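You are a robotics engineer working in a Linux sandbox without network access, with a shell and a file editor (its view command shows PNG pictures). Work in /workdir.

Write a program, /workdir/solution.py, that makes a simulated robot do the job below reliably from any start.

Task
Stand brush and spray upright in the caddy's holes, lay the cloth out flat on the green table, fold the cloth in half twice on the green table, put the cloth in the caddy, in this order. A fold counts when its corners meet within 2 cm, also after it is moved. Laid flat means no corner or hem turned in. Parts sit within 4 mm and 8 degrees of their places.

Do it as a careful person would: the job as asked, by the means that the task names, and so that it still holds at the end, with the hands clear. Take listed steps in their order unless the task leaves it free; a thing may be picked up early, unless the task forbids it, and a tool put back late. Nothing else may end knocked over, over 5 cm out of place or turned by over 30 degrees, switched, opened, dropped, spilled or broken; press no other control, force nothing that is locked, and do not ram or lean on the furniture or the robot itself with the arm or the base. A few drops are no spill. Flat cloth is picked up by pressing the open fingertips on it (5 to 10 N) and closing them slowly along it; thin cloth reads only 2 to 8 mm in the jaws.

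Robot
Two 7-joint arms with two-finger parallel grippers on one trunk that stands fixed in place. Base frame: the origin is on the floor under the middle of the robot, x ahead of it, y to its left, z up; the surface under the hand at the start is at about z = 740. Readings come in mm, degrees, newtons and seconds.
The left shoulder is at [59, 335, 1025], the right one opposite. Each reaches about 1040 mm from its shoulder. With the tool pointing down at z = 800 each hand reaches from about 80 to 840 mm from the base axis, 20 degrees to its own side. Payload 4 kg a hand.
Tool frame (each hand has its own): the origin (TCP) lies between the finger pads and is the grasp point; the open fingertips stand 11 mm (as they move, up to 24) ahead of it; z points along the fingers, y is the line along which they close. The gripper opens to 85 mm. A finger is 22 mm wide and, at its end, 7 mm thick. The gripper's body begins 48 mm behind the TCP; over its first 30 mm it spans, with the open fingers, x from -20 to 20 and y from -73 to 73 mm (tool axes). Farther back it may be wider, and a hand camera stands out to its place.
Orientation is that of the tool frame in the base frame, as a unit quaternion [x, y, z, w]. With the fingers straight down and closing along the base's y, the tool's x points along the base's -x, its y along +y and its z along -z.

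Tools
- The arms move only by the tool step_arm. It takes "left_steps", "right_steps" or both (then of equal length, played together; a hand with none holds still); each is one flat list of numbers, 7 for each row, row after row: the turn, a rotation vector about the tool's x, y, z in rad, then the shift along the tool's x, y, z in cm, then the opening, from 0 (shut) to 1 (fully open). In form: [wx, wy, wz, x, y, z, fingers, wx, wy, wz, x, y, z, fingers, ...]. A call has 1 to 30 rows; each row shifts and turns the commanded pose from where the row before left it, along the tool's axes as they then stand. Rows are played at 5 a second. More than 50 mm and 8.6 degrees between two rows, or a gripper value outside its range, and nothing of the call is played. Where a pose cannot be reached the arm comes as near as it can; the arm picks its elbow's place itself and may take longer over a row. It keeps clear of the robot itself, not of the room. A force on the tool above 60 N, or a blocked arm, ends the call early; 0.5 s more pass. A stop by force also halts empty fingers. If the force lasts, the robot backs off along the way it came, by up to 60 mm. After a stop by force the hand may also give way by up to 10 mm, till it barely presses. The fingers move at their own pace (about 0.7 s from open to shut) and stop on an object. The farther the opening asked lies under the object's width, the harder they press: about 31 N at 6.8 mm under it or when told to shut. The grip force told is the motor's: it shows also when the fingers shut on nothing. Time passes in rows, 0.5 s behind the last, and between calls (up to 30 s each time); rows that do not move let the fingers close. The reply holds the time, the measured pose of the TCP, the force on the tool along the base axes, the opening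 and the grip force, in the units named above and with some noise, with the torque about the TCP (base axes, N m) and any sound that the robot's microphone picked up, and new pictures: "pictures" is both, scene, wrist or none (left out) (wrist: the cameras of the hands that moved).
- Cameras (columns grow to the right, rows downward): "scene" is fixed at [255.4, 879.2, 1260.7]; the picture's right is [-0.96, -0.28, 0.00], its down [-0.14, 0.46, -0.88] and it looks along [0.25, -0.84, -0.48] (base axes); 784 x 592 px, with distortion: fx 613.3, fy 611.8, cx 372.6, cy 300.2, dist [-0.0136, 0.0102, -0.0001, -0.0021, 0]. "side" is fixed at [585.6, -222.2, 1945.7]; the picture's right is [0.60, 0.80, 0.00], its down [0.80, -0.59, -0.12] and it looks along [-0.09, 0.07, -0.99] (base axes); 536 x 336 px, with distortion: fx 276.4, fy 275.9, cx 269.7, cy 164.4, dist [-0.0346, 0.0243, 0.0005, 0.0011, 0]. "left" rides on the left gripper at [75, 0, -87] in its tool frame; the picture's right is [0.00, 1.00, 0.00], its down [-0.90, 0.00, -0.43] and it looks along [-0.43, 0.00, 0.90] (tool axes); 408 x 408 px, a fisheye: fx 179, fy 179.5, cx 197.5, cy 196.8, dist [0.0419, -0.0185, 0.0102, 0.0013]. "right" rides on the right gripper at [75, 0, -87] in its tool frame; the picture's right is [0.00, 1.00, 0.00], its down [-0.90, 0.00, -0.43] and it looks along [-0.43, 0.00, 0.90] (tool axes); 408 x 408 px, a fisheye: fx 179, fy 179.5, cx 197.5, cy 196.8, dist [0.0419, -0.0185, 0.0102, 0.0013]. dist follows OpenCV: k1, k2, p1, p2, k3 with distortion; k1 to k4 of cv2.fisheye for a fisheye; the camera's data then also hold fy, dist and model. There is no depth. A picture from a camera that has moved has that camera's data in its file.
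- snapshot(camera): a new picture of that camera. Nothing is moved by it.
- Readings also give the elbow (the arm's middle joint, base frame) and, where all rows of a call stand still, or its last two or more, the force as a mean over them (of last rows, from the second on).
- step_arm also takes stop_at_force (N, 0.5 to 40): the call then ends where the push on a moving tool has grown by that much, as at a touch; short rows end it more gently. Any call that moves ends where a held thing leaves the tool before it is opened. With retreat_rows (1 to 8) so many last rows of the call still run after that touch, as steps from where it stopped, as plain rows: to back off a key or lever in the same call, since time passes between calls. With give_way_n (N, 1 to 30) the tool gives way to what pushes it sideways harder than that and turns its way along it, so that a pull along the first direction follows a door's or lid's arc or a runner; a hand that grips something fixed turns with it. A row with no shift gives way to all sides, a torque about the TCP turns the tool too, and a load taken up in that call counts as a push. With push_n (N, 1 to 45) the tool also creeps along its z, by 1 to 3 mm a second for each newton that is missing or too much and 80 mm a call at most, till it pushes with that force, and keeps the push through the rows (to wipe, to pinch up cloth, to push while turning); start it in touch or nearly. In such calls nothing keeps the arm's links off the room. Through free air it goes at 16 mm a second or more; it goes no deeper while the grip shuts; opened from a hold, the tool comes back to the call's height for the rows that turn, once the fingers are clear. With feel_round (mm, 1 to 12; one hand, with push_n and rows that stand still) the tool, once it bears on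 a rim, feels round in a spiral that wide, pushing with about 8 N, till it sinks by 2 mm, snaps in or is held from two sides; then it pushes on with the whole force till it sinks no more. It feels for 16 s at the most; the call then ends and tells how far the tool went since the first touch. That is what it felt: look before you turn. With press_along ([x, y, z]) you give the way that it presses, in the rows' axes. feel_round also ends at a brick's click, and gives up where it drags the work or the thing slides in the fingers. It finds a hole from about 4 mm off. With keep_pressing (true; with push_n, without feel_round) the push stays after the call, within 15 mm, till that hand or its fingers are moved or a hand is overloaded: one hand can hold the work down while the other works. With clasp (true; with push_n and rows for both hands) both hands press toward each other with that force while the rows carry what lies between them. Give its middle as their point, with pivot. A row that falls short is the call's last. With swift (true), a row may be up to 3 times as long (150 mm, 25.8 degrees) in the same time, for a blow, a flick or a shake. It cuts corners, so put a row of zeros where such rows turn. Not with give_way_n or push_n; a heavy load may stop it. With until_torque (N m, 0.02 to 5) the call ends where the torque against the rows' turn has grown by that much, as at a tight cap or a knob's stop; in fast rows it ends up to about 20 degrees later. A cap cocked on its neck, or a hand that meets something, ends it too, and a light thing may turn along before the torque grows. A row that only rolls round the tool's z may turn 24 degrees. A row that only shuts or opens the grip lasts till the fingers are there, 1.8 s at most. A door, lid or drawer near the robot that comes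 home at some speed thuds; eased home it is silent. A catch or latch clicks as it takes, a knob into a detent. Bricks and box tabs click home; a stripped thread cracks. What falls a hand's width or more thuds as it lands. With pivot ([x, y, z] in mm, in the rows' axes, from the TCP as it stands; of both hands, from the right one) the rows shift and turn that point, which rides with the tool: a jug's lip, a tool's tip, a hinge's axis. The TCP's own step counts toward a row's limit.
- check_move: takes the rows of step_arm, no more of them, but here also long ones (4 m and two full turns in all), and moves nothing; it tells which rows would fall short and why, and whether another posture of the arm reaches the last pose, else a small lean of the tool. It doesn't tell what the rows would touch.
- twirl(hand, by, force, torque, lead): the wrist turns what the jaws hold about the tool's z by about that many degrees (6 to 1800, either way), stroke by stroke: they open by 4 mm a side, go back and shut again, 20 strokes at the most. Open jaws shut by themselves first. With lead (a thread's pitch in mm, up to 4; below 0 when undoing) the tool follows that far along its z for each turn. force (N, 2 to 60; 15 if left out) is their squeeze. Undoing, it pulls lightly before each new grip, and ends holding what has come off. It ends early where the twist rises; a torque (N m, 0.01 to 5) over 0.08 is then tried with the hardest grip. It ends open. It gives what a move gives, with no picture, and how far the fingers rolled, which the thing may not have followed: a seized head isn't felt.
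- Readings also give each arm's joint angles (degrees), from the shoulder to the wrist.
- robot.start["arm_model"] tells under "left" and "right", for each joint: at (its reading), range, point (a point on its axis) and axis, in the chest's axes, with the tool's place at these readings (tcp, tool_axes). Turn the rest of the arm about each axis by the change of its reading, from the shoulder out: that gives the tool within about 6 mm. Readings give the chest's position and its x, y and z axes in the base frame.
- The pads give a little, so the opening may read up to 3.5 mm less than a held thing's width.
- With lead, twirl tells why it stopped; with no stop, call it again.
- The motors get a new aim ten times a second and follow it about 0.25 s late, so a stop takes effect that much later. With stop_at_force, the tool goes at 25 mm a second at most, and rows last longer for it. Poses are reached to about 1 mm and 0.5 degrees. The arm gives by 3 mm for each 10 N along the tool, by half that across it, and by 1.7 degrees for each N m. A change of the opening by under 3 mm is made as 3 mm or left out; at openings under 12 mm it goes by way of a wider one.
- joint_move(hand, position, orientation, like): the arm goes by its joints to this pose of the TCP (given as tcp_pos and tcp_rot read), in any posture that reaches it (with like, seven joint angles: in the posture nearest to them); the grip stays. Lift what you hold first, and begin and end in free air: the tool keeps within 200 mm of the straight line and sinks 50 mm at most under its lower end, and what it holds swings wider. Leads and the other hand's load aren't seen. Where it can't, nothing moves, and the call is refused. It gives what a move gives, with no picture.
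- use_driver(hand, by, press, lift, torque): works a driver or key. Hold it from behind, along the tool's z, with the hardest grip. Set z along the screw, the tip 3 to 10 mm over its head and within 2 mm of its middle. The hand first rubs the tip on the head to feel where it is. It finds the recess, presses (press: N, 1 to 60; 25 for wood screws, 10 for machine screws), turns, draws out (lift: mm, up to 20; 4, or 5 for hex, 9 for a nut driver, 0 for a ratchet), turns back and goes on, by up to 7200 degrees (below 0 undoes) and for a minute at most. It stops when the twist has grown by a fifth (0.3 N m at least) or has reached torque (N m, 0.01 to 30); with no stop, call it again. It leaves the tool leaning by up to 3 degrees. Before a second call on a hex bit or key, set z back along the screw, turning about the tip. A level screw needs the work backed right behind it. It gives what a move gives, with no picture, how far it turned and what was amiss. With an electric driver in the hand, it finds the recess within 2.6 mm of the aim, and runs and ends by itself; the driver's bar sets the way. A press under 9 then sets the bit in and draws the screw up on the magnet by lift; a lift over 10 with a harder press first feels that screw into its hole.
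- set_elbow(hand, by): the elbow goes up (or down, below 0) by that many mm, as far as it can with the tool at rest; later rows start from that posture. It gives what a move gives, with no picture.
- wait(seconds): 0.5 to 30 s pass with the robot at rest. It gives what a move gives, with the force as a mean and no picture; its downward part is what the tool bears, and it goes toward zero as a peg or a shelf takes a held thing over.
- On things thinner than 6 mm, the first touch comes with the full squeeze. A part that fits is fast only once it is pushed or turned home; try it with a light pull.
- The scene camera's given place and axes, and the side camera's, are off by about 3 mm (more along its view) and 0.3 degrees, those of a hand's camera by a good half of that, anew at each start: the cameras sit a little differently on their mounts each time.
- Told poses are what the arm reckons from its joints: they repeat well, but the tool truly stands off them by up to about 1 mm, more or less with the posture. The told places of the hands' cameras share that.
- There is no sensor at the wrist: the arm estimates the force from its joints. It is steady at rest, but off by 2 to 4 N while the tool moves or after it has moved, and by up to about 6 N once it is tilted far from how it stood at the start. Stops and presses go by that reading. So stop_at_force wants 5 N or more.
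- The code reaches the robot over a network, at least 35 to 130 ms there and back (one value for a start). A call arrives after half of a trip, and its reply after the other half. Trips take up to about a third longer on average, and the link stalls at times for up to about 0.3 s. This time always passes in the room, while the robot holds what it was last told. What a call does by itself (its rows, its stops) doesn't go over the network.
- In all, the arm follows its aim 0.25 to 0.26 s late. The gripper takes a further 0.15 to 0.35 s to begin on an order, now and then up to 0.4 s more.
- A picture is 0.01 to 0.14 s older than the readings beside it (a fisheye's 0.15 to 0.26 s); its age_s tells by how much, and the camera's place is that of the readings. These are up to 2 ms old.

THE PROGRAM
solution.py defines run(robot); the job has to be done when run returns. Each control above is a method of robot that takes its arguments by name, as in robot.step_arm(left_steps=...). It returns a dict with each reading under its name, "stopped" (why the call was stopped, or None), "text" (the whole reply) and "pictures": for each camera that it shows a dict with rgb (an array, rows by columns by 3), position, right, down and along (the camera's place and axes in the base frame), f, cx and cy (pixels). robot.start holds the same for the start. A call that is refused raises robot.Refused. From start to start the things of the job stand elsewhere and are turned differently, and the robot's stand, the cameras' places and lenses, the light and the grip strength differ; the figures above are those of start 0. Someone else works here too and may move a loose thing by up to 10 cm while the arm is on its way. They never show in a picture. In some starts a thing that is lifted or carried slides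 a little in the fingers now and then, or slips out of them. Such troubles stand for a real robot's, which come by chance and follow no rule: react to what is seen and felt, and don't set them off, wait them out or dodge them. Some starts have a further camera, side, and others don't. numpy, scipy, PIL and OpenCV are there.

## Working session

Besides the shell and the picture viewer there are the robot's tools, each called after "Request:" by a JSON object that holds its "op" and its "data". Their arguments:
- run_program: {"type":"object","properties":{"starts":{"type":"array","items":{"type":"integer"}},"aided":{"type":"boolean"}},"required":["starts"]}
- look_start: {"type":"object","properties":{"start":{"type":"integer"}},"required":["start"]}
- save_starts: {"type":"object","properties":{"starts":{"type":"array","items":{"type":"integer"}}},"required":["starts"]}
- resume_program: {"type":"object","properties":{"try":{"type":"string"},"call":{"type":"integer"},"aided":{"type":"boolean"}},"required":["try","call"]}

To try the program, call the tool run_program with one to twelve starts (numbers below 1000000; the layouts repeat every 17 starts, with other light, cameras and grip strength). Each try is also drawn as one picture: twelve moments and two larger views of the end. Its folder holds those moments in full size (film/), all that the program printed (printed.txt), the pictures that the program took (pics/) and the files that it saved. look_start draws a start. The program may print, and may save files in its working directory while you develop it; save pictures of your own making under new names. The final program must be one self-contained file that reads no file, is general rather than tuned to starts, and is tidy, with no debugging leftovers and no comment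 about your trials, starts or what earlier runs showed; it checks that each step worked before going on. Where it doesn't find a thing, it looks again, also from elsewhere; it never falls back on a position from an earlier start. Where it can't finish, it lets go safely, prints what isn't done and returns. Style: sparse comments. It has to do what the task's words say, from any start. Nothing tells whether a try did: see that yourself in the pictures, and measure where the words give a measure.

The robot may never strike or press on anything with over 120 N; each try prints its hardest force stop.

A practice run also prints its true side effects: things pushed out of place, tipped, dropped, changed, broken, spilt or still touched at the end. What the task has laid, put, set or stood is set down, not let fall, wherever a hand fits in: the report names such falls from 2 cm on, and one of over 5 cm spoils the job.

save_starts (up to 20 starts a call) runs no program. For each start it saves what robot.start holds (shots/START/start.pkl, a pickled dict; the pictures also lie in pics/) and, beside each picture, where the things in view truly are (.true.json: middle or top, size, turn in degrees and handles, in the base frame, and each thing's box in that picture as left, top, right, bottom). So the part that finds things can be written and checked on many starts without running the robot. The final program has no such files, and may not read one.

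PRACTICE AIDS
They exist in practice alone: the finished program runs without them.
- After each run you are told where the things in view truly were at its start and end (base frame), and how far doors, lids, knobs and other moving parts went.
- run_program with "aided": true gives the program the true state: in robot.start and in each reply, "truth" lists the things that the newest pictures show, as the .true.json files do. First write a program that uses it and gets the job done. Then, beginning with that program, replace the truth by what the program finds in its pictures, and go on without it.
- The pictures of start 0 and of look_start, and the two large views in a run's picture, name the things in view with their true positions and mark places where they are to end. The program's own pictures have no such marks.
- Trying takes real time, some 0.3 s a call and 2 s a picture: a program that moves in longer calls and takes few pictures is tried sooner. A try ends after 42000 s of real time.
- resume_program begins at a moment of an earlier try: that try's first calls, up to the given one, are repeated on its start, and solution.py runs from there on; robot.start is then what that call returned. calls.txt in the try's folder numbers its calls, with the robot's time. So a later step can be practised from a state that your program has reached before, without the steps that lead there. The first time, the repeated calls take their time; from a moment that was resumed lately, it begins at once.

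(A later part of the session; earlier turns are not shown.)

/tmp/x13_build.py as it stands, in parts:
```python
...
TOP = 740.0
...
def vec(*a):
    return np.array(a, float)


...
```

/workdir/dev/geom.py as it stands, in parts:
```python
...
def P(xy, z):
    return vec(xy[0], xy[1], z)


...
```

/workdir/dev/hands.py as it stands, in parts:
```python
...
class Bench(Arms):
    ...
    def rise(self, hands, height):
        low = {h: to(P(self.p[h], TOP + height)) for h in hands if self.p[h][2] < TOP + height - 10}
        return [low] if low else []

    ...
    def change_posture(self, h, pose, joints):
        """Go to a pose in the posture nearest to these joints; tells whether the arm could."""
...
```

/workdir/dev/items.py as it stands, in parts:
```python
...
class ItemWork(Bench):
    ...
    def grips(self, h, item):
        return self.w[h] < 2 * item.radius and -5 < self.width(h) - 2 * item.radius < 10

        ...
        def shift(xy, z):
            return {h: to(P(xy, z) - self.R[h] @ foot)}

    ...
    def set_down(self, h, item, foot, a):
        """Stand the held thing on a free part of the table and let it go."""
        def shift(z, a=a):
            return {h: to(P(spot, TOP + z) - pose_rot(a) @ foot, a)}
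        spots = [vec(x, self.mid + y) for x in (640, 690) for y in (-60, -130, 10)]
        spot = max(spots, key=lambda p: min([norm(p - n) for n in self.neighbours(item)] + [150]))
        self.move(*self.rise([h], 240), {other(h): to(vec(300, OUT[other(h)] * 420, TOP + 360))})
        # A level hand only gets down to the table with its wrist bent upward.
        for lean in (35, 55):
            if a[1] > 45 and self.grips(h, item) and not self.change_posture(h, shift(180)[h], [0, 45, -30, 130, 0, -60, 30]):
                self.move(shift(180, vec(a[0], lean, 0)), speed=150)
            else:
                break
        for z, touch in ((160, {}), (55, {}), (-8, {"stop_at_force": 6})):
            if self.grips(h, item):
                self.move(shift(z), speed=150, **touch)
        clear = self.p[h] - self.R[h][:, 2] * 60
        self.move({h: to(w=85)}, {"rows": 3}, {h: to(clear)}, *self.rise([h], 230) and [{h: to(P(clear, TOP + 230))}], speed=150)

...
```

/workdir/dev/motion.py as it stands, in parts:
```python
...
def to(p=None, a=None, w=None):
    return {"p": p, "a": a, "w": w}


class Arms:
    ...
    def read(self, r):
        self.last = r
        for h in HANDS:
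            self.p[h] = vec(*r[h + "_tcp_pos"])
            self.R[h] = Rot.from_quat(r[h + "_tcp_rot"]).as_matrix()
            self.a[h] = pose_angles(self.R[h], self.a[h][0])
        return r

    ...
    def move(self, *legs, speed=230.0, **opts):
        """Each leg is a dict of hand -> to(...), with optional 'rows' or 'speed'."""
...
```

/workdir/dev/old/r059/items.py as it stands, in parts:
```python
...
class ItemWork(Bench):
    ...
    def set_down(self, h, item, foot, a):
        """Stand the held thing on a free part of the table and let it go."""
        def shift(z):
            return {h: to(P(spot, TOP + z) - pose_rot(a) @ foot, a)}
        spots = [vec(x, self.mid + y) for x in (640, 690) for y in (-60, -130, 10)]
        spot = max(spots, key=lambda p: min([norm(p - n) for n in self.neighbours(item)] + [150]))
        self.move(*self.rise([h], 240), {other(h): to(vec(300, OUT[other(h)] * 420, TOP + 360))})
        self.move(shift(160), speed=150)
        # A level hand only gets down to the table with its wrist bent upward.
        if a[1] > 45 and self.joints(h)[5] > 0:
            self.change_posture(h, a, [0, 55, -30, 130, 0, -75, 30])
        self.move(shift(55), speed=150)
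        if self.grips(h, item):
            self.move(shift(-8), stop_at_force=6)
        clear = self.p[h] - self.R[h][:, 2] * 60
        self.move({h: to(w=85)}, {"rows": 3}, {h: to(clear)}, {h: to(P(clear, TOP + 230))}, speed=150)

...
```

```bash
cd /workdir && grep -n "^  #\|refused" runs/061_start136/log.txt | sed 's/{.hand.*orientation[^}]*}/JM/' | cut -c1-250
```

```text
1:  #1 t=53.4  | l [500.2, 125.0, 1122.9] F[-0.2, -0.8, -1.7] w85.1 g0.1 j[39, 25, 26, 62, -10, 95, -107] | r [529.5, -244.0, 1123.2] F[1.4, -0.4, 2.4] w85.1 g0.1 j[-6, 25, -28, 63, 12, 94, -109]
3:  #5 t=56.0  | r [543.7, -353.4, 909.2] F[2.6, 1.6, 1.6] w85.1 g0.0 j[-35, 36, -30, 92, -3, 55, -90]
6:  #7 t=57.9  | r [607.4, -359.6, 883.9] F[1.7, 1.0, 3.3] w25.5 g0.1 j[-10, 62, -16, 40, 8, 103, -106]
7:  #8 t=62.9 {'stop_at_force': 6} | r [561.5, -347.8, 786.4] F[2.1, 0.5, 6.4] w26.2 g2.1 j[-12, 61, -17, 62, 8, 82, -108]
8:  #9 t=65.5 {'push_n': 5} | r [612.9, -361.9, 785.9] F[-1.0, -0.3, 9.8] w27.0 g17.2 j[-10, 69, -15, 43, 8, 93, -105]
9:  #10 t=66.4  | r [622.7, -364.2, 803.0] F[-0.3, -0.4, 0.3] w25.8 g0.1 j[-10, 70, -15, 38, 8, 98, -104] stopped in row 2 (right hand): the held thing left the tool; the commanded pose is now the measured one
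10:  #11 t=70.2  | l [500.0, 125.1, 1123.0] F[0.1, -1.5, -0.2] w85.1 g0.1 j[39, 25, 26, 62, -10, 95, -107] | r [529.6, -245.5, 1123.6] F[0.0, 0.1, 2.6] w85.1 g0.0 j[-1, 24, -20, 63, 8, 94, -106]
12:  #15 t=72.9  | r [596.8, -367.8, 909.9] F[-1.4, 1.1, 3.1] w85.1 g0.1 j[-28, 40, -22, 81, -7, 60, -88]
15:  #17 t=74.5  | r [595.5, -379.0, 859.4] F[-0.2, 1.3, 1.8] w60.0 g0.1 j[-29, 43, -21, 86, -8, 52, -88]
16:  #18 t=78.6 {'stop_at_force': 9} | r [596.1, -379.8, 769.1] F[2.7, -0.5, 1.8] w60.0 g0.0 j[-28, 52, -19, 89, -8, 41, -84]
17:  #19 t=80.6  | r [596.0, -379.9, 770.2] F[3.2, -0.3, 1.4] w33.4 g37.6 j[-28, 52, -19, 89, -8, 41, -84]
18:  #20 t=84.5  | l [299.6, 419.5, 1099.9] F[1.6, -0.3, 0.0] w85.1 g0.1 j[27, -12, 38, 105, 7, 85, -80] | r [596.3, -380.0, 979.6] F[3.3, 1.5, 1.8] w33.4 g38.3 j[-28, 35, -20, 76, -9, 69, -91]
19:  #21 t=93.9 JM | r [628.0, -65.2, 990.2] F[-0.3, 2.9, 0.5] w33.1 g38.0 j[5, 34, -27, 126, -10, -48, 20]
20:  #22 t=94.7  | r [626.3, -64.8, 969.5] F[-0.9, 1.8, 2.8] w33.1 g37.8 j[6, 38, -26, 127, -9, -53, 19]
21:  #23 t=96.0  | r [628.4, -64.8, 865.6] F[0.2, -0.1, 0.8] w33.1 g37.9 j[8, 55, -23, 127, -3, -70, 20]
22:  #24 t=99.1 {'stop_at_force': 6} | r [627.5, -65.2, 814.4] F[-0.8, 1.4, 3.5] w33.1 g38.1 j[9, 64, -21, 125, 0, -76, 20] stopped in row 3 (right hand): the force on the tool changed by as much as was asked; the commanded pose now lies on the row's
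23:  #25 t=102.7  | r [576.8, -89.5, 970.3] F[0.2, 1.0, 0.8] w85.1 g0.0 j[4, 35, -27, 137, -8, -60, 18]
24:  #26 t=107.4  | r [400.7, -330.2, 1040.4] F[-1.1, -0.3, 3.1] w85.1 g0.1 j[-32, 8, -37, 101, -175, -73, 115]
25:  #27 t=119.4 JM | r [400.6, -330.1, 1040.5] F[-1.3, 1.5, 1.4] w85.1 g0.0 j[-2, 6, -2, 102, 0, 73, -90]
26:  #28 t=122.7  | l [499.5, 125.9, 1124.1] F[0.9, -1.9, -2.2] w85.1 g0.1 j[39, 24, 25, 62, -10, 95, -107] | r [530.1, -245.0, 1122.1] F[0.7, 0.5, 1.5] w85.1 g0.1 j[8, 23, -4, 64, 2, 93, -102]
28:  #32 t=129.0  | r [638.9, -63.6, 910.1] F[2.8, 2.3, 3.9] w85.1 g0.0 j[11, 57, -40, 49, 32, 83, 50]
30:  #34 t=130.3  | r [641.2, -56.7, 890.9] F[0.7, 2.7, 4.0] w62.3 g0.1 j[12, 58, -39, 50, 33, 80, 49]
31:  #35 t=134.2 {'stop_at_force': 9} | r [640.6, -55.3, 806.6] F[-0.2, 0.2, 1.2] w62.3 g0.1 j[12, 63, -37, 55, 34, 71, 47]
33:  #37 t=136.0  | r [640.6, -55.6, 806.6] F[-0.1, 0.1, 1.3] w33.4 g38.2 j[12, 63, -37, 55, 34, 71, 47]
35:  #39 t=140.5  | r [478.4, -429.4, 853.7] F[1.7, 1.0, 0.1] w33.1 g37.9 j[-43, 39, -45, 105, 35, 52, 72]
38:  #41 t=142.1  | r [477.8, -367.3, 854.3] F[1.6, -0.5, 1.6] w33.1 g37.8 j[-35, 37, -45, 107, 34, 50, 64]
39:  #42 t=144.8 {'stop_at_force': 6} | r [477.5, -366.0, 813.2] F[0.6, 1.6, 1.9] w33.1 g38.2 j[-32, 41, -41, 109, 38, 44, 60] stopped in row 2 (right hand): the force on the tool changed by as much as was asked; the commanded pose now lies on the ro
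41:  #43 t=148.3  | r [477.2, -367.7, 919.6] F[1.3, 0.9, 1.1] w85.1 g0.0 j[-39, 32, -49, 102, 27, 59, 70]
43:  #45 t=150.3  | l [398.9, 330.5, 1040.6] F[-1.3, -1.4, 1.2] w85.1 g0.1 j[23, 5, 26, 103, -3, 73, -56] | r [399.4, -329.3, 1039.5] F[1.0, 3.0, -0.9] w85.1 g0.0 j[-57, 16, -71, 101, 16, 74, 103]
```

```bash
cd /workdir && python3 - <<'EOF'
p='dev/items.py'; s=open(p).read()
s=s.replace("{h: to(clear)}, *self.rise([h], 230) and [{h: to(P(clear, TOP + 230))}], speed=150)","{h: to(clear)}, {h: to(P(clear, TOP + 230))}, speed=150)")
s=s.replace('''        for lean in (35, 55):
            if a[1] > 45 and self.grips(h, item) and not self.change_posture(h, shift(180)[h], [0, 45, -30, 130, 0, -60, 30]):
                self.move(shift(180, vec(a[0], lean, 0)), speed=150)
            else:
                break
''','''        for lean in (35, 55):
            if a[1] < 45 or not self.grips(h, item) or self.change_posture(h, shift(180)[h], [0, 45, -30, 130, 0, -60, 30]):
                break
            self.move(shift(180, vec(a[0], lean, 0)), speed=150)
''')
open(p,'w').write(s)
EOF
cat dev/shape.py dev/hang.py
```

```text
def plan_grid(box, z, res):
    X, Y = np.meshgrid(np.arange(box[0], box[1], res), np.arange(box[2], box[3], res), indexing="ij")
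    return np.stack([X, Y, np.full(X.shape, z)], -1)


def plan_view(cam, box, z, res=1.0):
    uv = cam.project(plan_grid(box, z, res)).astype(np.float32)
    return cv2.remap(cam.rgb, uv[..., 0], uv[..., 1], cv2.INTER_LINEAR)


def blueness(f):
    s = f.sum(-1) + 30
    return np.minimum((f[..., 2] - f[..., 1]) / s, (f[..., 2] - f[..., 0]) / s - 0.04)


def disc(r):
    return cv2.getStructuringElement(cv2.MORPH_ELLIPSE, (2 * r + 1, 2 * r + 1))


def fit_line(q):
    m = q.mean(0)
    d = np.linalg.eigh(np.cov((q - m).T))[1][:, 1]
    return m, d * (1 if d @ (q[-1] - q[0]) >= 0 else -1)


def cross_lines(a, b):
    return a[0] + a[1] * np.linalg.solve(np.array([a[1], -b[1]]).T, b[0] - a[0])[0]


def depth_in(outline, p):
    return cv2.pointPolygonTest(outline.astype(np.float32), (float(p[0]), float(p[1])), True)


class Corner:
    def __init__(self, c, seen, i):
        n = len(c)
        self.i, self.sides, self.runs, lines = i, [], [], []
        for sg in (1, -1):
            q = c[(i + sg * np.arange(5, min(310, n // 2))) % n]
            k = 12
            while k + 4 <= len(q):
                m, d = fit_line(q[:k + 4])
                if np.abs((q[:k + 4] - m) @ perp(d)).max() > 1.3 + k / 60:
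                    break
                k += 4
            lines.append(fit_line(q[:min(k, 45)]))
            self.sides.append(lines[-1][1])
            self.runs.append(k + 5)
        self.angle = math.degrees(math.acos(np.clip(self.sides[0] @ self.sides[1], -1, 1)))
        self.tip, self.blunt = c[i], 8.0
        if 25 < self.angle < 150:
            x = cross_lines(*lines)
            self.blunt = float(np.linalg.norm(c[(i + np.arange(-8, 9)) % n] - x, axis=1).min())
            if self.blunt < 7:
                self.tip = x
        self.inward = unit(perp(self.sides[0]) - perp(self.sides[1]) + self.sides[0] + self.sides[1])
        self.seen = bool(seen[(i + np.arange(-25, 26)) % n].all())
        self.worth = (math.exp(-((self.angle - 89) / 16) ** 2) * min(1, min(self.runs) / 55) ** 1.5
                      * (0.7 + 0.3 * min(1, max(self.runs) / 80)) / (1 + (self.blunt / 5.5) ** 4) * self.seen)


class Shape:
    """The cloth's outline on the table's plane, with its corners."""

    def __init__(self, cam, box, z):
        self.origin = vec(box[0], box[2])
        self.image = cv2.GaussianBlur(plan_view(cam, box, z), (0, 0), 1.0)
        blue = (blueness(self.image) > 0.048) & (self.image[..., 2] > 52)
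        mask = cv2.morphologyEx(blue.astype(np.uint8), cv2.MORPH_CLOSE, disc(1))
        found = cv2.findContours(mask, cv2.RETR_EXTERNAL, cv2.CHAIN_APPROX_NONE)[0]
        best = max(found, key=cv2.contourArea, default=None)
        self.area = 0.0 if best is None else cv2.contourArea(best)
        self.corners, self.whole = [], False
        if self.area < 600:
            self.area = 0.0
            return
        self.mask = cv2.drawContours(np.zeros_like(mask), [best], -1, 1, -1)
        c = best[:, 0, ::-1].astype(float)
        if np.sum(c[:, 0] * np.roll(c[:, 1], -1) - c[:, 1] * np.roll(c[:, 0], -1)) < 0:
            c = c[::-1]
        c = sum(np.roll(c, k, 0) for k in (-1, 0, 1)) / 3
        c = np.r_[c, c[:1]]
        s = np.r_[0, np.cumsum(np.linalg.norm(np.diff(c, axis=0), axis=1))]
        c = np.stack([np.interp(np.arange(0, s[-1]), s, c[:, k]) for k in (0, 1)], -1)
        light = self.image.sum(-1)
        hidden = (light < 0.3 * np.median(light[light > 90])) & (cv2.dilate(self.mask, disc(2)) == 0)
        hidden = cv2.morphologyEx(hidden.astype(np.uint8), cv2.MORPH_OPEN, disc(4))
        hidden[[0, -1]] = hidden[:, [0, -1]] = 1
        hidden = cv2.dilate(hidden, disc(9))
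        seen = hidden[tuple(np.round(c).astype(int).T)] == 0
        self.whole = bool(seen.all())
        self.c = c = c + self.origin
        self.centre = np.argwhere(self.mask).mean(0) + self.origin
        a, b = np.roll(c, -12, 0) - c, np.roll(c, 12, 0) - c
        inner = np.degrees(np.arctan2(a[:, 0] * b[:, 1] - a[:, 1] * b[:, 0], (a * b).sum(1))) % 360
        least = np.min([np.roll(inner, k) for k in range(-9, 10)], 0)
        self.corners = [Corner(c, seen, i) for i in np.flatnonzero((inner == least) & (inner < 145))]

    def covers(self, pts):
        k = np.round(np.asarray(pts) - self.origin).astype(int).reshape(-1, 2)
        inside = ((k >= 0) & (k < self.mask.shape)).all(1)
        return np.where(inside, self.mask[tuple(np.clip(k, 0, np.array(self.mask.shape) - 1).T)], 0)

    def footing(self, xy, yaw, width):
        """The smaller share of a fingertip that would stand on cloth."""
        d = toward(yaw)
        along = np.arange(-10, 11, 2.0)[:, None] * d
        return min(self.covers(xy + along + perp(d) * s * (width / 2 + 3.5)).mean() for s in (1, -1))

    def rim(self, xy, inward):
        """Where a line through a point near the outline enters the cloth."""
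        line = xy + np.arange(-20, 25, 0.5)[:, None] * inward
        return line[np.argmax(self.covers(line))]

    def beyond(self, earlier, around):
        """The area near a place that lies outside an earlier outline."""
        if not self.area:
            return math.inf
        outside = np.argwhere(self.mask > cv2.dilate(earlier.mask, disc(11))) + self.origin
        return int((np.linalg.norm(outside - around, axis=1) < 190).sum())

    def outreach(self, earlier, out):
        """How much farther out a corner lies than in an earlier outline, measured against the hems beside it."""
        tip = earlier.c[np.argmax(earlier.c @ out)]
        hems = [p for p in earlier.c if 30 < norm(p - tip) < 120]
        return (self.c @ out).max() - tip @ out - math.sqrt(2) * np.percentile([depth_in(self.c, p) for p in hems], 25)

    def box(self):
        """The corners of the smallest box round it, counterclockwise."""
        box = cv2.boxPoints(cv2.minAreaRect(self.c.astype(np.float32))).astype(float)
        return box[np.argsort([heading(p - box.mean(0)) for p in box])]

    def side(self, facing):
        """The two corners, counterclockwise, of the box's side that faces a way."""
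        box = self.box()
        k = np.argmax([perp(unit(box[k - 1] - box[k])) @ toward(facing) for k in range(4)])
        return box[k - 1], box[k]

    def middle_lines(self):
        corners = self.quad()[0]
        middles = (corners + np.roll(corners, 1, 0)) / 2
        return [(middles[k], middles[k - 2]) for k in range(4)]

    def diagonals(self):
        """The ways out to the box's corners."""
        box = self.box()
        return [unit(unit(box[k] - box[k - 1]) + unit(box[k] - box[k - 3])) for k in range(4)]

    def quad(self):
        """The four outermost corners, counterclockwise, and how far the outline strays from their sides."""
        pts = []
        for out in self.diagonals():
            p = self.c[np.argmax(self.c @ out)]
            near = self.c[np.linalg.norm(self.c - p, axis=1) < 22]
            boxed = sum(d * (near @ d).max() for d in (unit(out + perp(out)), unit(out - perp(out))))
            pts.append(next((q.tip for q in self.corners if norm(q.tip - p) < 8 and q.angle < 108 and q.blunt < 7), boxed))
        pts = np.array(pts)
        return pts, max(abs(depth_in(pts, p)) for p in self.c[::3])

    def blunt_corners(self):
        """For each corner: the middle of its outermost part, the way out, and the length missing from a square tip."""
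        found = []
        for out in self.diagonals():
            depth = self.c @ out
            across = self.c[depth > depth.max() - 12] @ perp(out)
            found.append((out * depth.max() + perp(out) * (across.max() + across.min()) / 2, out, np.ptp(across) / 2 - 14))
        return found

    def chords(self):
        """From rim to rim along the hems and through the middle: the end, the way out, the start. Each comes both ways."""
        corners, found = self.quad()[0], []
        for k in (0, 1):
            a, b, c, d = np.roll(corners, k, 0)
            for t in (0.06, 0.5, 0.94):
                p, q = a + (d - a) * t, b + (c - b) * t
                line = p + np.arange(-40, norm(q - p) + 40)[:, None] * unit(q - p)
                line = line[self.covers(line) > 0]
                if len(line) > 1:
                    found += [(line[-1], unit(q - p), line[0]), (line[0], unit(p - q), line[-1])]
        return found


def hanging_tips(cam, top):
    """The lowest tips of the cloth that hangs from top, on the upright plane through top that faces the camera."""
    side = perp(unit((top - cam.p)[:2]))
    S, Z = np.meshgrid(np.arange(-140.0, 140), np.arange(top[2] - 40, TOP - 40, -1))
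    pts = np.concatenate([top[:2] + S[..., None] * side, Z[..., None]], -1)
    uv = cam.project(pts).astype(np.float32)
    f = cv2.GaussianBlur(cv2.remap(cam.rgb, uv[..., 0], uv[..., 1], cv2.INTER_LINEAR), (0, 0), 1.2)
    r, g, b = np.moveaxis(f, -1, 0)
    blue = (blueness(f) > 0.055) & (g - r > 0.4 * (b - r)) & (b > 45)
    labels, n = ndimage.label(cv2.morphologyEx(blue.astype(np.uint8), cv2.MORPH_OPEN, disc(1)))
    sizes = np.bincount(labels.ravel())[1:]
    if not n or sizes.max() < 500:
        return []
    mask = labels == 1 + np.argmax(sizes)
    pale = ((b - r) / (r + g + b + 30) > 0.06) & (b > g) & (b > 70)
    mask = ndimage.binary_dilation(mask, np.array([[0, 0, 0], [0, 1, 0], [1, 1, 1]]), 45, pale)
    depth = np.where(mask.any(0), len(mask) - 1 - np.argmax(mask[::-1], 0), -1)
    tips = {}
    for c in np.argsort(-depth, kind="stable"):
        near = np.arange(max(0, c - 20), min(len(depth), c + 21))
        if depth[c] >= max(depth[near].max(), depth.max() - 45) and all(abs(c - k) > 20 for k in tips):
            tips[c] = pts[depth[c], int(near[depth[near] >= depth[c] - 3].mean())]
    SHOW.append((f, mask, [(c, depth[c]) for c in tips]))  #D
    return list(tips.values())


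def lowest_tip(views, top):
    """The lowest tip that two views, each a camera's place and the tips it sees, agree on."""
    (p, ps), (q, qs) = views
    found = []
    for u in (tip - p for tip in ps):
        for v in (tip - q for tip in qs):
            s, t = np.linalg.lstsq(np.array([u[:2], -v[:2]]).T, (q - p)[:2], rcond=None)[0]
            tip, higher = sorted((p + s * u, q + t * v), key=lambda x: x[2])
            if higher[2] - tip[2] < 45 and norm((tip - top)[:2]) < 130 and tip[2] > TOP + 60:
                found.append((higher[2] + 0.5 * (higher[2] - tip[2]) + 0.1 * norm((tip - top)[:2]), tip))
    return min(found, key=lambda x: x[0], default=[0, None])[1]
```

```bash
cd /workdir && cat dev/see.py; cat b3.py; cat li.sh; cat /tmp/s3.py
```

```text
# ---------------------------------------------------------------- seeing the solid things

def ramp(x, lo, hi):
    return np.clip((x - lo) / (hi - lo), 0, 1)


def climb(worth, x, steps, rounds):
    """Coordinate search with steps that halve."""
    x, best = np.array(x, float), worth(x)
    for k in range(rounds):
        for _ in range(6):
            start = best
            for move in np.r_[np.diag(steps), -np.diag(steps)] / 2 ** k:
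                value = worth(x + move)
                if value > best:
                    x, best = x + move, value
            if best == start:
                break
    return x, best


class Sight:
    """A picture sorted into colours."""

    def __init__(self, cam, gripping=False):
        self.cam = cam
        f = cv2.GaussianBlur(cam.rgb, (0, 0), 0.7)
        s, r, b = tints(f)
        self.green = ramp(r, 0.02, 0.045) * ramp(b, 0, 0.025) * ramp(f[..., 0], 40, 85)
        self.white = ramp(r, 0.045, 0.025) * ramp(np.abs(r) + np.abs(b), 0.1, 0.06) * ramp(f[..., 0], 90, 130)
        glare = f[..., 1] > 0.985 * f.max()
        self.green[glare] = (ramp(r, 0.006, 0.018) * ramp(b, 0.003, 0.012))[glare]
        self.white[glare] = ramp(np.abs(r) + np.abs(b), 0.03, 0.012)[glare]
        teal = ramp(r, 0.08, 0.18) * ramp(r * s, 25, 45) * ramp(b, -0.05, -0.02) * ramp(b, 0.11, 0.08)
        black = ramp(f[..., 1], 105, 55) * ramp(r * s, 45, 30) * ramp(b * s, -15, -5)
        brown = ramp(r, 0, -0.04) * ramp(r, -0.2, -0.15) * ramp(b, 0.01, 0.03) * ramp(s, 420, 360)
        self.gain = {"white": self.white - self.green, "teal": teal - self.green - 0.3 * self.white,
                     "black": black - self.green - self.white, "brown": brown - self.green - self.white}
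        self.bare = ramp(blueness(f), 0.06, 0.03)
        if cam.fish and not gripping:
            u, v = ((np.arange(n) - c) / cam.f[0] for n, c in zip((cam.w, cam.h), cam.c))
            fingers = ((v[:, None] > 0.09) & (np.abs(u) > 0.29)) | (v[:, None] > 0.5)
            for gain in self.gain.values():
                gain[fingers & (gain > 0)] = 0
        self.gain["cap"] = self.gain["white"]

    def discount(self, solids):
        """White that these solids account for speaks little for a cap."""
        covered = np.zeros_like(self.white)
        for pts, _ in solids:
            cv2.fillConvexPoly(covered, cv2.convexHull(self.cam.project(pts).astype(np.int32)), 1)
        self.gain["cap"] = self.gain["white"] - 0.7 * self.white * cv2.dilate(covered, disc(2))

    def plan(self, layer, box, z, res):
        uv = self.cam.project(plan_grid(box, z, res)).astype(np.float32)
        return cv2.remap(layer, uv[..., 0], uv[..., 1], cv2.INTER_LINEAR)

    def spots(self, colour, z):
        """Where the patches of a colour would lie at a height, the largest first."""
        _, _, stats, centres = cv2.connectedComponentsWithStats((self.gain[colour] > 0.5).astype(np.uint8))
        order = [k for k in np.argsort(-stats[:, 4]) if k and stats[k, 4] > 8]
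        return self.cam.on_plane(centres[order], z)[:, :2]

    def match(self, solids, fine=4):
        """The number of pixels that bear out these convex solids, and the number that they cover where no cloth is."""
        solids = sorted(solids, key=lambda s: -norm(s[0].mean(0) - self.cam.p))
        shapes = [self.cam.project(pts) for pts, _ in solids]
        lo = np.clip(np.concatenate(shapes).min(0), 0, (self.cam.w, self.cam.h)).astype(int)
        hi = np.clip(np.concatenate(shapes).max(0) + 2, 0, (self.cam.w, self.cam.h)).astype(int)
        if (hi <= lo).any():
            return 0.0, 0.0
        drawn = np.zeros((hi - lo)[::-1] * fine, np.uint8)
        for k, uv in enumerate(shapes, 1):
            corners = np.round(((uv - lo + 0.5) * fine - 0.5) * 16).astype(np.int32)
            cv2.fillConvexPoly(drawn, cv2.convexHull(corners), k, shift=4)
        good = whole = 0.0
        for k, (_, colour) in enumerate(solids, 1):
            if colour:
                cover = cv2.resize((drawn == k).astype(np.uint8) * 255, tuple(map(int, hi - lo)), interpolation=cv2.INTER_AREA) / 255
                good += float((cover * self.gain[colour][lo[1]:hi[1], lo[0]:hi[0]]).sum())
                whole += float((cover * self.bare[lo[1]:hi[1], lo[0]:hi[0]]).sum())
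        return good, whole


def borne_out(sights, solids):
    return sum(s.match(solids)[0] for s in sights)


def share_seen(sights, solids):
    return max(good / (whole + 1.0) for good, whole in (s.match(solids) for s in sights))


def find_table(sights):
    """Near, far, right and left edge of the green top."""
    box, res = (100, 1150, -750, 750), 4
    green = np.max([s.plan(s.green, box, TOP, res) for s in sights], 0) > 0.6
    green = cv2.morphologyEx(green.astype(np.uint8), cv2.MORPH_OPEN, disc(2))
    n, labels, stats, _ = cv2.connectedComponentsWithStats(green)
    if n < 2 or stats[1:, 4].max() * res ** 2 < 2 * SIDE ** 2:
        return None
    green = labels == 1 + np.argmax(stats[1:, 4])
    xs, ys = (np.flatnonzero(n > 0.15 * n.max()) * res for n in (green.sum(1), green.sum(0)))
    return box[0] + int(xs[0]), box[0] + int(xs[-1]), box[2] + int(ys[0]), box[2] + int(ys[-1])


def left_edge(cam, near, rim=4.5):
    """Where the top ends near a place on its left edge; the green shows a rim's width beyond that."""
    box, res = (near[0] - 70, near[0] + 70, near[1] - 16, near[1] + 24), 0.5
    across = plan_view(cam, box, TOP, res).mean(0)
    across -= across[-12:].mean(0)
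    green = across[:12].mean(0)
    return box[2] + res * np.clip(across @ green / (green @ green), 0, 1).sum() - rim


class Caddy:
    """A square tray with a block on one side, in which are the two holes."""
    HALF, WALL, FLOOR, BLOCK, REACH, APART = 107.5, 22.0, 4.0, 34.0, 132.5, 40.0

    def __init__(self, x, y, yaw):
        self.centre, self.yaw = vec(x, y), yaw

    def at(self, ahead, left):
        d = toward(self.yaw)
        return self.centre + d * ahead + perp(d) * left

    def hole(self, side):
        return self.at(self.REACH, side * self.APART)

    def room(self, xy):
        """How far a place lies outside the tray; below 0 within it."""
        d = toward(self.yaw)
        return max(abs((xy - self.centre) @ d), abs((xy - self.centre) @ perp(d))) - self.HALF

    def clearance(self, xy):
        """How far a place lies from the walls and the block."""
        d, off = toward(self.yaw), xy - self.hole(0)
        return min(abs(self.room(xy)), max(abs(off @ d) - 25, abs(off @ perp(d)) - 75))

    def solids(self):
        boxes = ((-self.HALF, self.HALF, self.HALF, self.WALL), (self.HALF, self.HALF + 50, 75, self.BLOCK))
        return [(np.array([P(self.at(a, b), TOP + z) for a in np.linspace(a0, a1, 4) for b in np.linspace(-w, w, 4) for z in (0, top)]),
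                 "white") for a0, a1, w, top in boxes]

    def refit(self, sight):
        x, _ = climb(lambda x: sight.match(Caddy(*x).solids(), 2)[0], (*self.centre, self.yaw), (6, 6, 3), 4)
        return Caddy(*x)

    @staticmethod
    def find(sight, box):
        white = ndimage.binary_fill_holes(sight.plan(sight.white, box, TOP + 20, 3) > 0.5)
        white = cv2.morphologyEx(white.astype(np.uint8), cv2.MORPH_OPEN, disc(6))
        guesses = []
        for c in cv2.findContours(white, cv2.RETR_EXTERNAL, cv2.CHAIN_APPROX_SIMPLE)[0]:
            if cv2.contourArea(c) * 9 > 15000:
                xy, _, yaw = cv2.minAreaRect((c[:, 0, ::-1] * 3 + vec(box[0], box[2])).astype(np.float32))
                guesses += [Caddy(*(xy - 25 * toward(a)), wrap(a)).refit(sight) for a in yaw + 90 * np.arange(4)]
        best = max(guesses, key=lambda c: share_seen([sight], c.solids()), default=None)
        return best if best and share_seen([sight], best.solids()) > 0.7 else None


def find_hole(cam, near, radii):
    """Middle, radius and clearness of the round dark hole near a place on the caddy's block."""
    res, span = 0.5, max(radii) + 11
    box = (near[0] - span, near[0] + span, near[1] - span, near[1] + span)
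    light = cv2.GaussianBlur(np.log(plan_view(cam, box, TOP + Caddy.BLOCK, res).sum(-1) + 30), (0, 0), 1.0)
    best = None
    for radius in radii:
        n = int(radius / res) + 5
        out = np.hypot(*np.mgrid[-n:n + 1, -n:n + 1]) * res - radius
        inner, outer = np.exp(-(out + 1) ** 2), np.exp(-(out - 1) ** 2)
        edge = cv2.matchTemplate(light, (outer / outer.sum() - inner / inner.sum()).astype(np.float32), cv2.TM_CCORR)
        edge = cv2.resize(edge, None, fx=5, fy=5, interpolation=cv2.INTER_CUBIC)
        k = np.array(np.unravel_index(edge.argmax(), edge.shape))
        if best is None or edge.max() > best[2]:
            best = (near - span + ((k - 2) / 5 + n) * res, radius, float(edge.max()))
    return best


class Item:
    """A round thing, as sections (from, radius, to, radius, colour) along its axis."""

    def __init__(self, name, bore, grip, heel, mark, sections):
        self.name, self.bore, self.grip, self.heel, self.mark, self.sections = name, bore, grip, heel, mark, sections
        self.radius, self.length = sections[0][1], sections[-1][2]

    def solids(self, foot, axis=UP, sunk=0):
        u = unit(np.cross(axis, vec(0.3, 0.5, 0.4)))
        turn = np.linspace(0, 2 * math.pi, 20, endpoint=False)[:, None]
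        ring = np.cos(turn) * u + np.sin(turn) * np.cross(axis, u)
        return [(np.r_[foot + axis * max(a, sunk) + ring * ra, foot + axis * b + ring * rb], colour)
                for a, ra, b, rb, colour in self.sections]

    def pose(self, x):
        """Foot and axis: (x, y) stands for upright, (x, y, heading) for lying with its middle there."""
        if len(x) == 2:
            return P(x, TOP), UP
        axis = P(toward(x[2]), 0)
        return P(x, TOP + self.radius) - axis * self.length / 2, axis

    def refit(self, sights, x):
        return climb(lambda x: borne_out(sights, self.solids(*self.pose(x))), x, (4, 4, 10)[:len(x)], 5)

    def foot_seen(self, cam, guess):
        """Where the foot is, from the edge of the lower end against a lighter ground."""
        red = cv2.GaussianBlur(cam.rgb[..., 0].copy(), (0, 0), 0.6)
        spread = math.acos(self.radius / norm((cam.p - guess)[:2]))
        turn = math.radians(heading(cam.p - guess)) + spread * np.r_[np.linspace(-1, 1, 25), [-1, 1] * 5]
        out = np.stack([np.cos(turn), np.sin(turn), 0 * turn], -1)
        rim = out * self.radius + np.r_[np.full(25, self.heel), np.linspace(5, 28, 10)][:, None] * UP

        def edge(xy):
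            uv = cam.project(P(xy, guess[2]) + np.array([rim + out, rim - out]))
            outside, inside = ndimage.map_coordinates(red, [uv[..., 1], uv[..., 0]], order=1)
            return (outside - inside).mean()
        start = max((guess[:2] + (x, y) for x in range(-9, 10) for y in range(-9, 10)), key=edge)
        return P(climb(edge, start, (0.5, 0.5), 3)[0], guess[2])

    def slip_seen(self, sight, foot, hinge):
        """How far a held thing has slid down, and tilted about the fingers' line, from where its foot should be."""
        def share(x):
            axis = rot(hinge, x[1]) @ UP
            return share_seen([sight], self.solids(foot + UP * self.grip - axis * (self.grip + x[0]), axis))
        return climb(share, (0, 0), (6, 4), 4)

    def find(self, sights, within, least):
        colour, height = self.mark
        upright = [xy for s in sights for xy in [p for p in s.spots(colour, TOP + height) if within(p)][:3]]
        lying = [(*(xy - toward(a) * (height - self.length / 2)), a) for s in sights
                 for xy in [p for p in s.spots(colour, TOP + self.radius) if within(p)][:3] for a in range(0, 360, 20)]
        fits = [self.refit(sights, max(guesses, key=lambda x: borne_out(sights, self.solids(*self.pose(x)))))
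                for guesses in (upright, lying) if guesses]
        x = max((fit for fit in fits if within(fit[0][:2])), key=lambda fit: fit[1], default=[None])[0]
        return x if x is not None and share_seen(sights, self.solids(*self.pose(x))) > least else None


BRUSH = Item("brush", bore=13.0, grip=80.0, heel=0.0, mark=("brown", 103),
             sections=[(0, 12, 70, 12, "black"), (70, 12, 82, 12, None), (82, 11, 105, 16, "brown"), (105, 16, 115, 9, "brown")])
SPRAY = Item("spray", bore=17.0, grip=67.0, heel=4.0, mark=("teal", 42),
             sections=[(0, 17, 76, 17, "teal"), (76, 17, 83, 11, "teal"), (83, 11, 112, 11, "cap")])
import sys,re,glob
for f in sorted(glob.glob(f'/workdir/runs/{sys.argv[1]}_start*/log.txt'),key=lambda f:int(f.split('start')[1].split('/')[0])):
    k=f.split('start')[1].split('/')[0]
    if len(sys.argv)>2 and k not in sys.argv[2:]: continue
    out=[]; on=False
    for l in open(f):
        l=l.strip()
        if l.startswith('stage?'):
            on=True
            m=re.match(r'stage\? area (\S+) stray (\S+) skew (\S+) whole (\S+) \[(.*)\] gaps \[(.*)\] open (\S+)',l)
            a=float(m.group(1)); g=[round(float(x)) for x in m.group(6).split()]
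            out.append('\n A%.2f'%a+('' if a<0.2 else ' st%.0f'%float(m.group(2)))+(' sk%.0f'%float(m.group(3)) if float(m.group(3))>18 and a>0.9 else '')+(' %s'%[round(float(x)) for x in m.group(5).split()] if 0.23<a<0.6 else '')+(' gaps%s'%(g if g[-1]<90 else g[:2]) if g[1]<45 and a>0.2 else '')+('' if m.group(4)=='True' else ' NOTWHOLE'))
        elif not on: continue
        elif l.startswith('slack'):
            a,b=re.findall(r'\[(.*?)\]',l); a=a.replace(',','').split(); b=[int(x) for x in b.split(',')]
            out.append(','.join(a[:3])+'|'+','.join(a[3:])+(' B%d'%max(b) if max(b)>5 else ''))
        elif l.startswith('=='):
            p=l.split(); out.append(f"{p[1]}{p[2]}" + (f"#{p[3][5:]}" if p[2] not in('hang','hung','wipe') else ''))
        elif l.startswith('#'):
            m=re.search(r'j\[[^\]]*\] ([a-zA-Z].*)$',l)
            if "'like'" in l: out.append('JM')
            if m:
                t=m.group(1)
                if 'stops so far' in t[:14] or 'goes on pressing' in t or 'keeps pressing' in t: continue
                out.append('' if 'changed by as much' in t else '!'+l.split()[0]+('LOST' if 'left the tool' in t else ' '+re.sub(r'approached as far as the arm can|hand out of reach|\(1 is at[^)]*\)','',t)[:80]))
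        elif l.startswith(('area','grips','closeup','span','peek h')): pass
        elif l.startswith('tip'): out.append('' if '[' in l else 'NOTIP')
        elif l.startswith('pinched'): out.append('w'+'/'.join(l.split()[1:]))
        elif l.startswith('peek'):
            import numpy as np, json
            c=np.array(json.loads(re.search(r'\[\[.*\]\]',l).group(0))); g=sorted(round(float(np.linalg.norm(c[i]-c[j]))) for i in range(4) for j in range(i))
            out.append('<%s %d>'%(''.join(re.match(r'peek (\D+)',l).group(1).split())[:5],g[-1]))
        elif l.startswith('taut'): out.append('t%.0f'%float(l.split()[1]))
        else: out.append(l.replace('stroke ','')[:90])
    print('##',k,' '.join(x for x in out if x).replace(' \n','\n'))
#!/bin/sh
# brief of the item part of a log
sed 's/true \[\[.*//; s/| l .*| r/| r/; s/F\[[^]]*\] //; s/approached as far as the arm can//; s/the force on the tool changed.*/TOUCH/' "$1" | awk '/stage\?/{exit} !/^  #/ || /reach|left the tool|like|heard|blocked/' | cut -c1-190
import re,glob
for f in sorted(glob.glob('/workdir/runs/049_start*/log.txt')+glob.glob('/workdir/runs/05[01]_start*/log.txt')):
    o=''
    for l in open(f):
        m=re.match(r'== \d+ (\D+)',l)
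        if m:
            t=m.group(1).split()[0]
            o+={'first':' F','tentA':'A','tentB':'B','relay':'r','relay-':'r','wipe':'w','halve':'H','quarter':'Q','stow':'S','hang':'.'}.get(t,'')
        if l.startswith('end real'): o+=' t=%d'%float(l.split()[4])
    print(f.split('/')[3][-3:],o.replace('.A','A').replace('.B','B'))
```

```bash
cd /workdir && ./mk.sh base.py motion.py geom.py shape.py see.py hang.py dbg.py hands.py items.py cloth.py job.py && mkdir -p dev/old/r062 && cp dev/{base,motion,geom,shape,see,hang,dbg,hands,items,cloth,job}.py dev/old/r062/ && python3 dev/mock7.py 5 a 0 | tail -3
```

```text
ok
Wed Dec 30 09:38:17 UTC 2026
table [535.0, -140.0, 740.0] t 229.6
first hang tentA wipe relay-1 wipe slant slant halve quarter overhang stow overhang end4 
```

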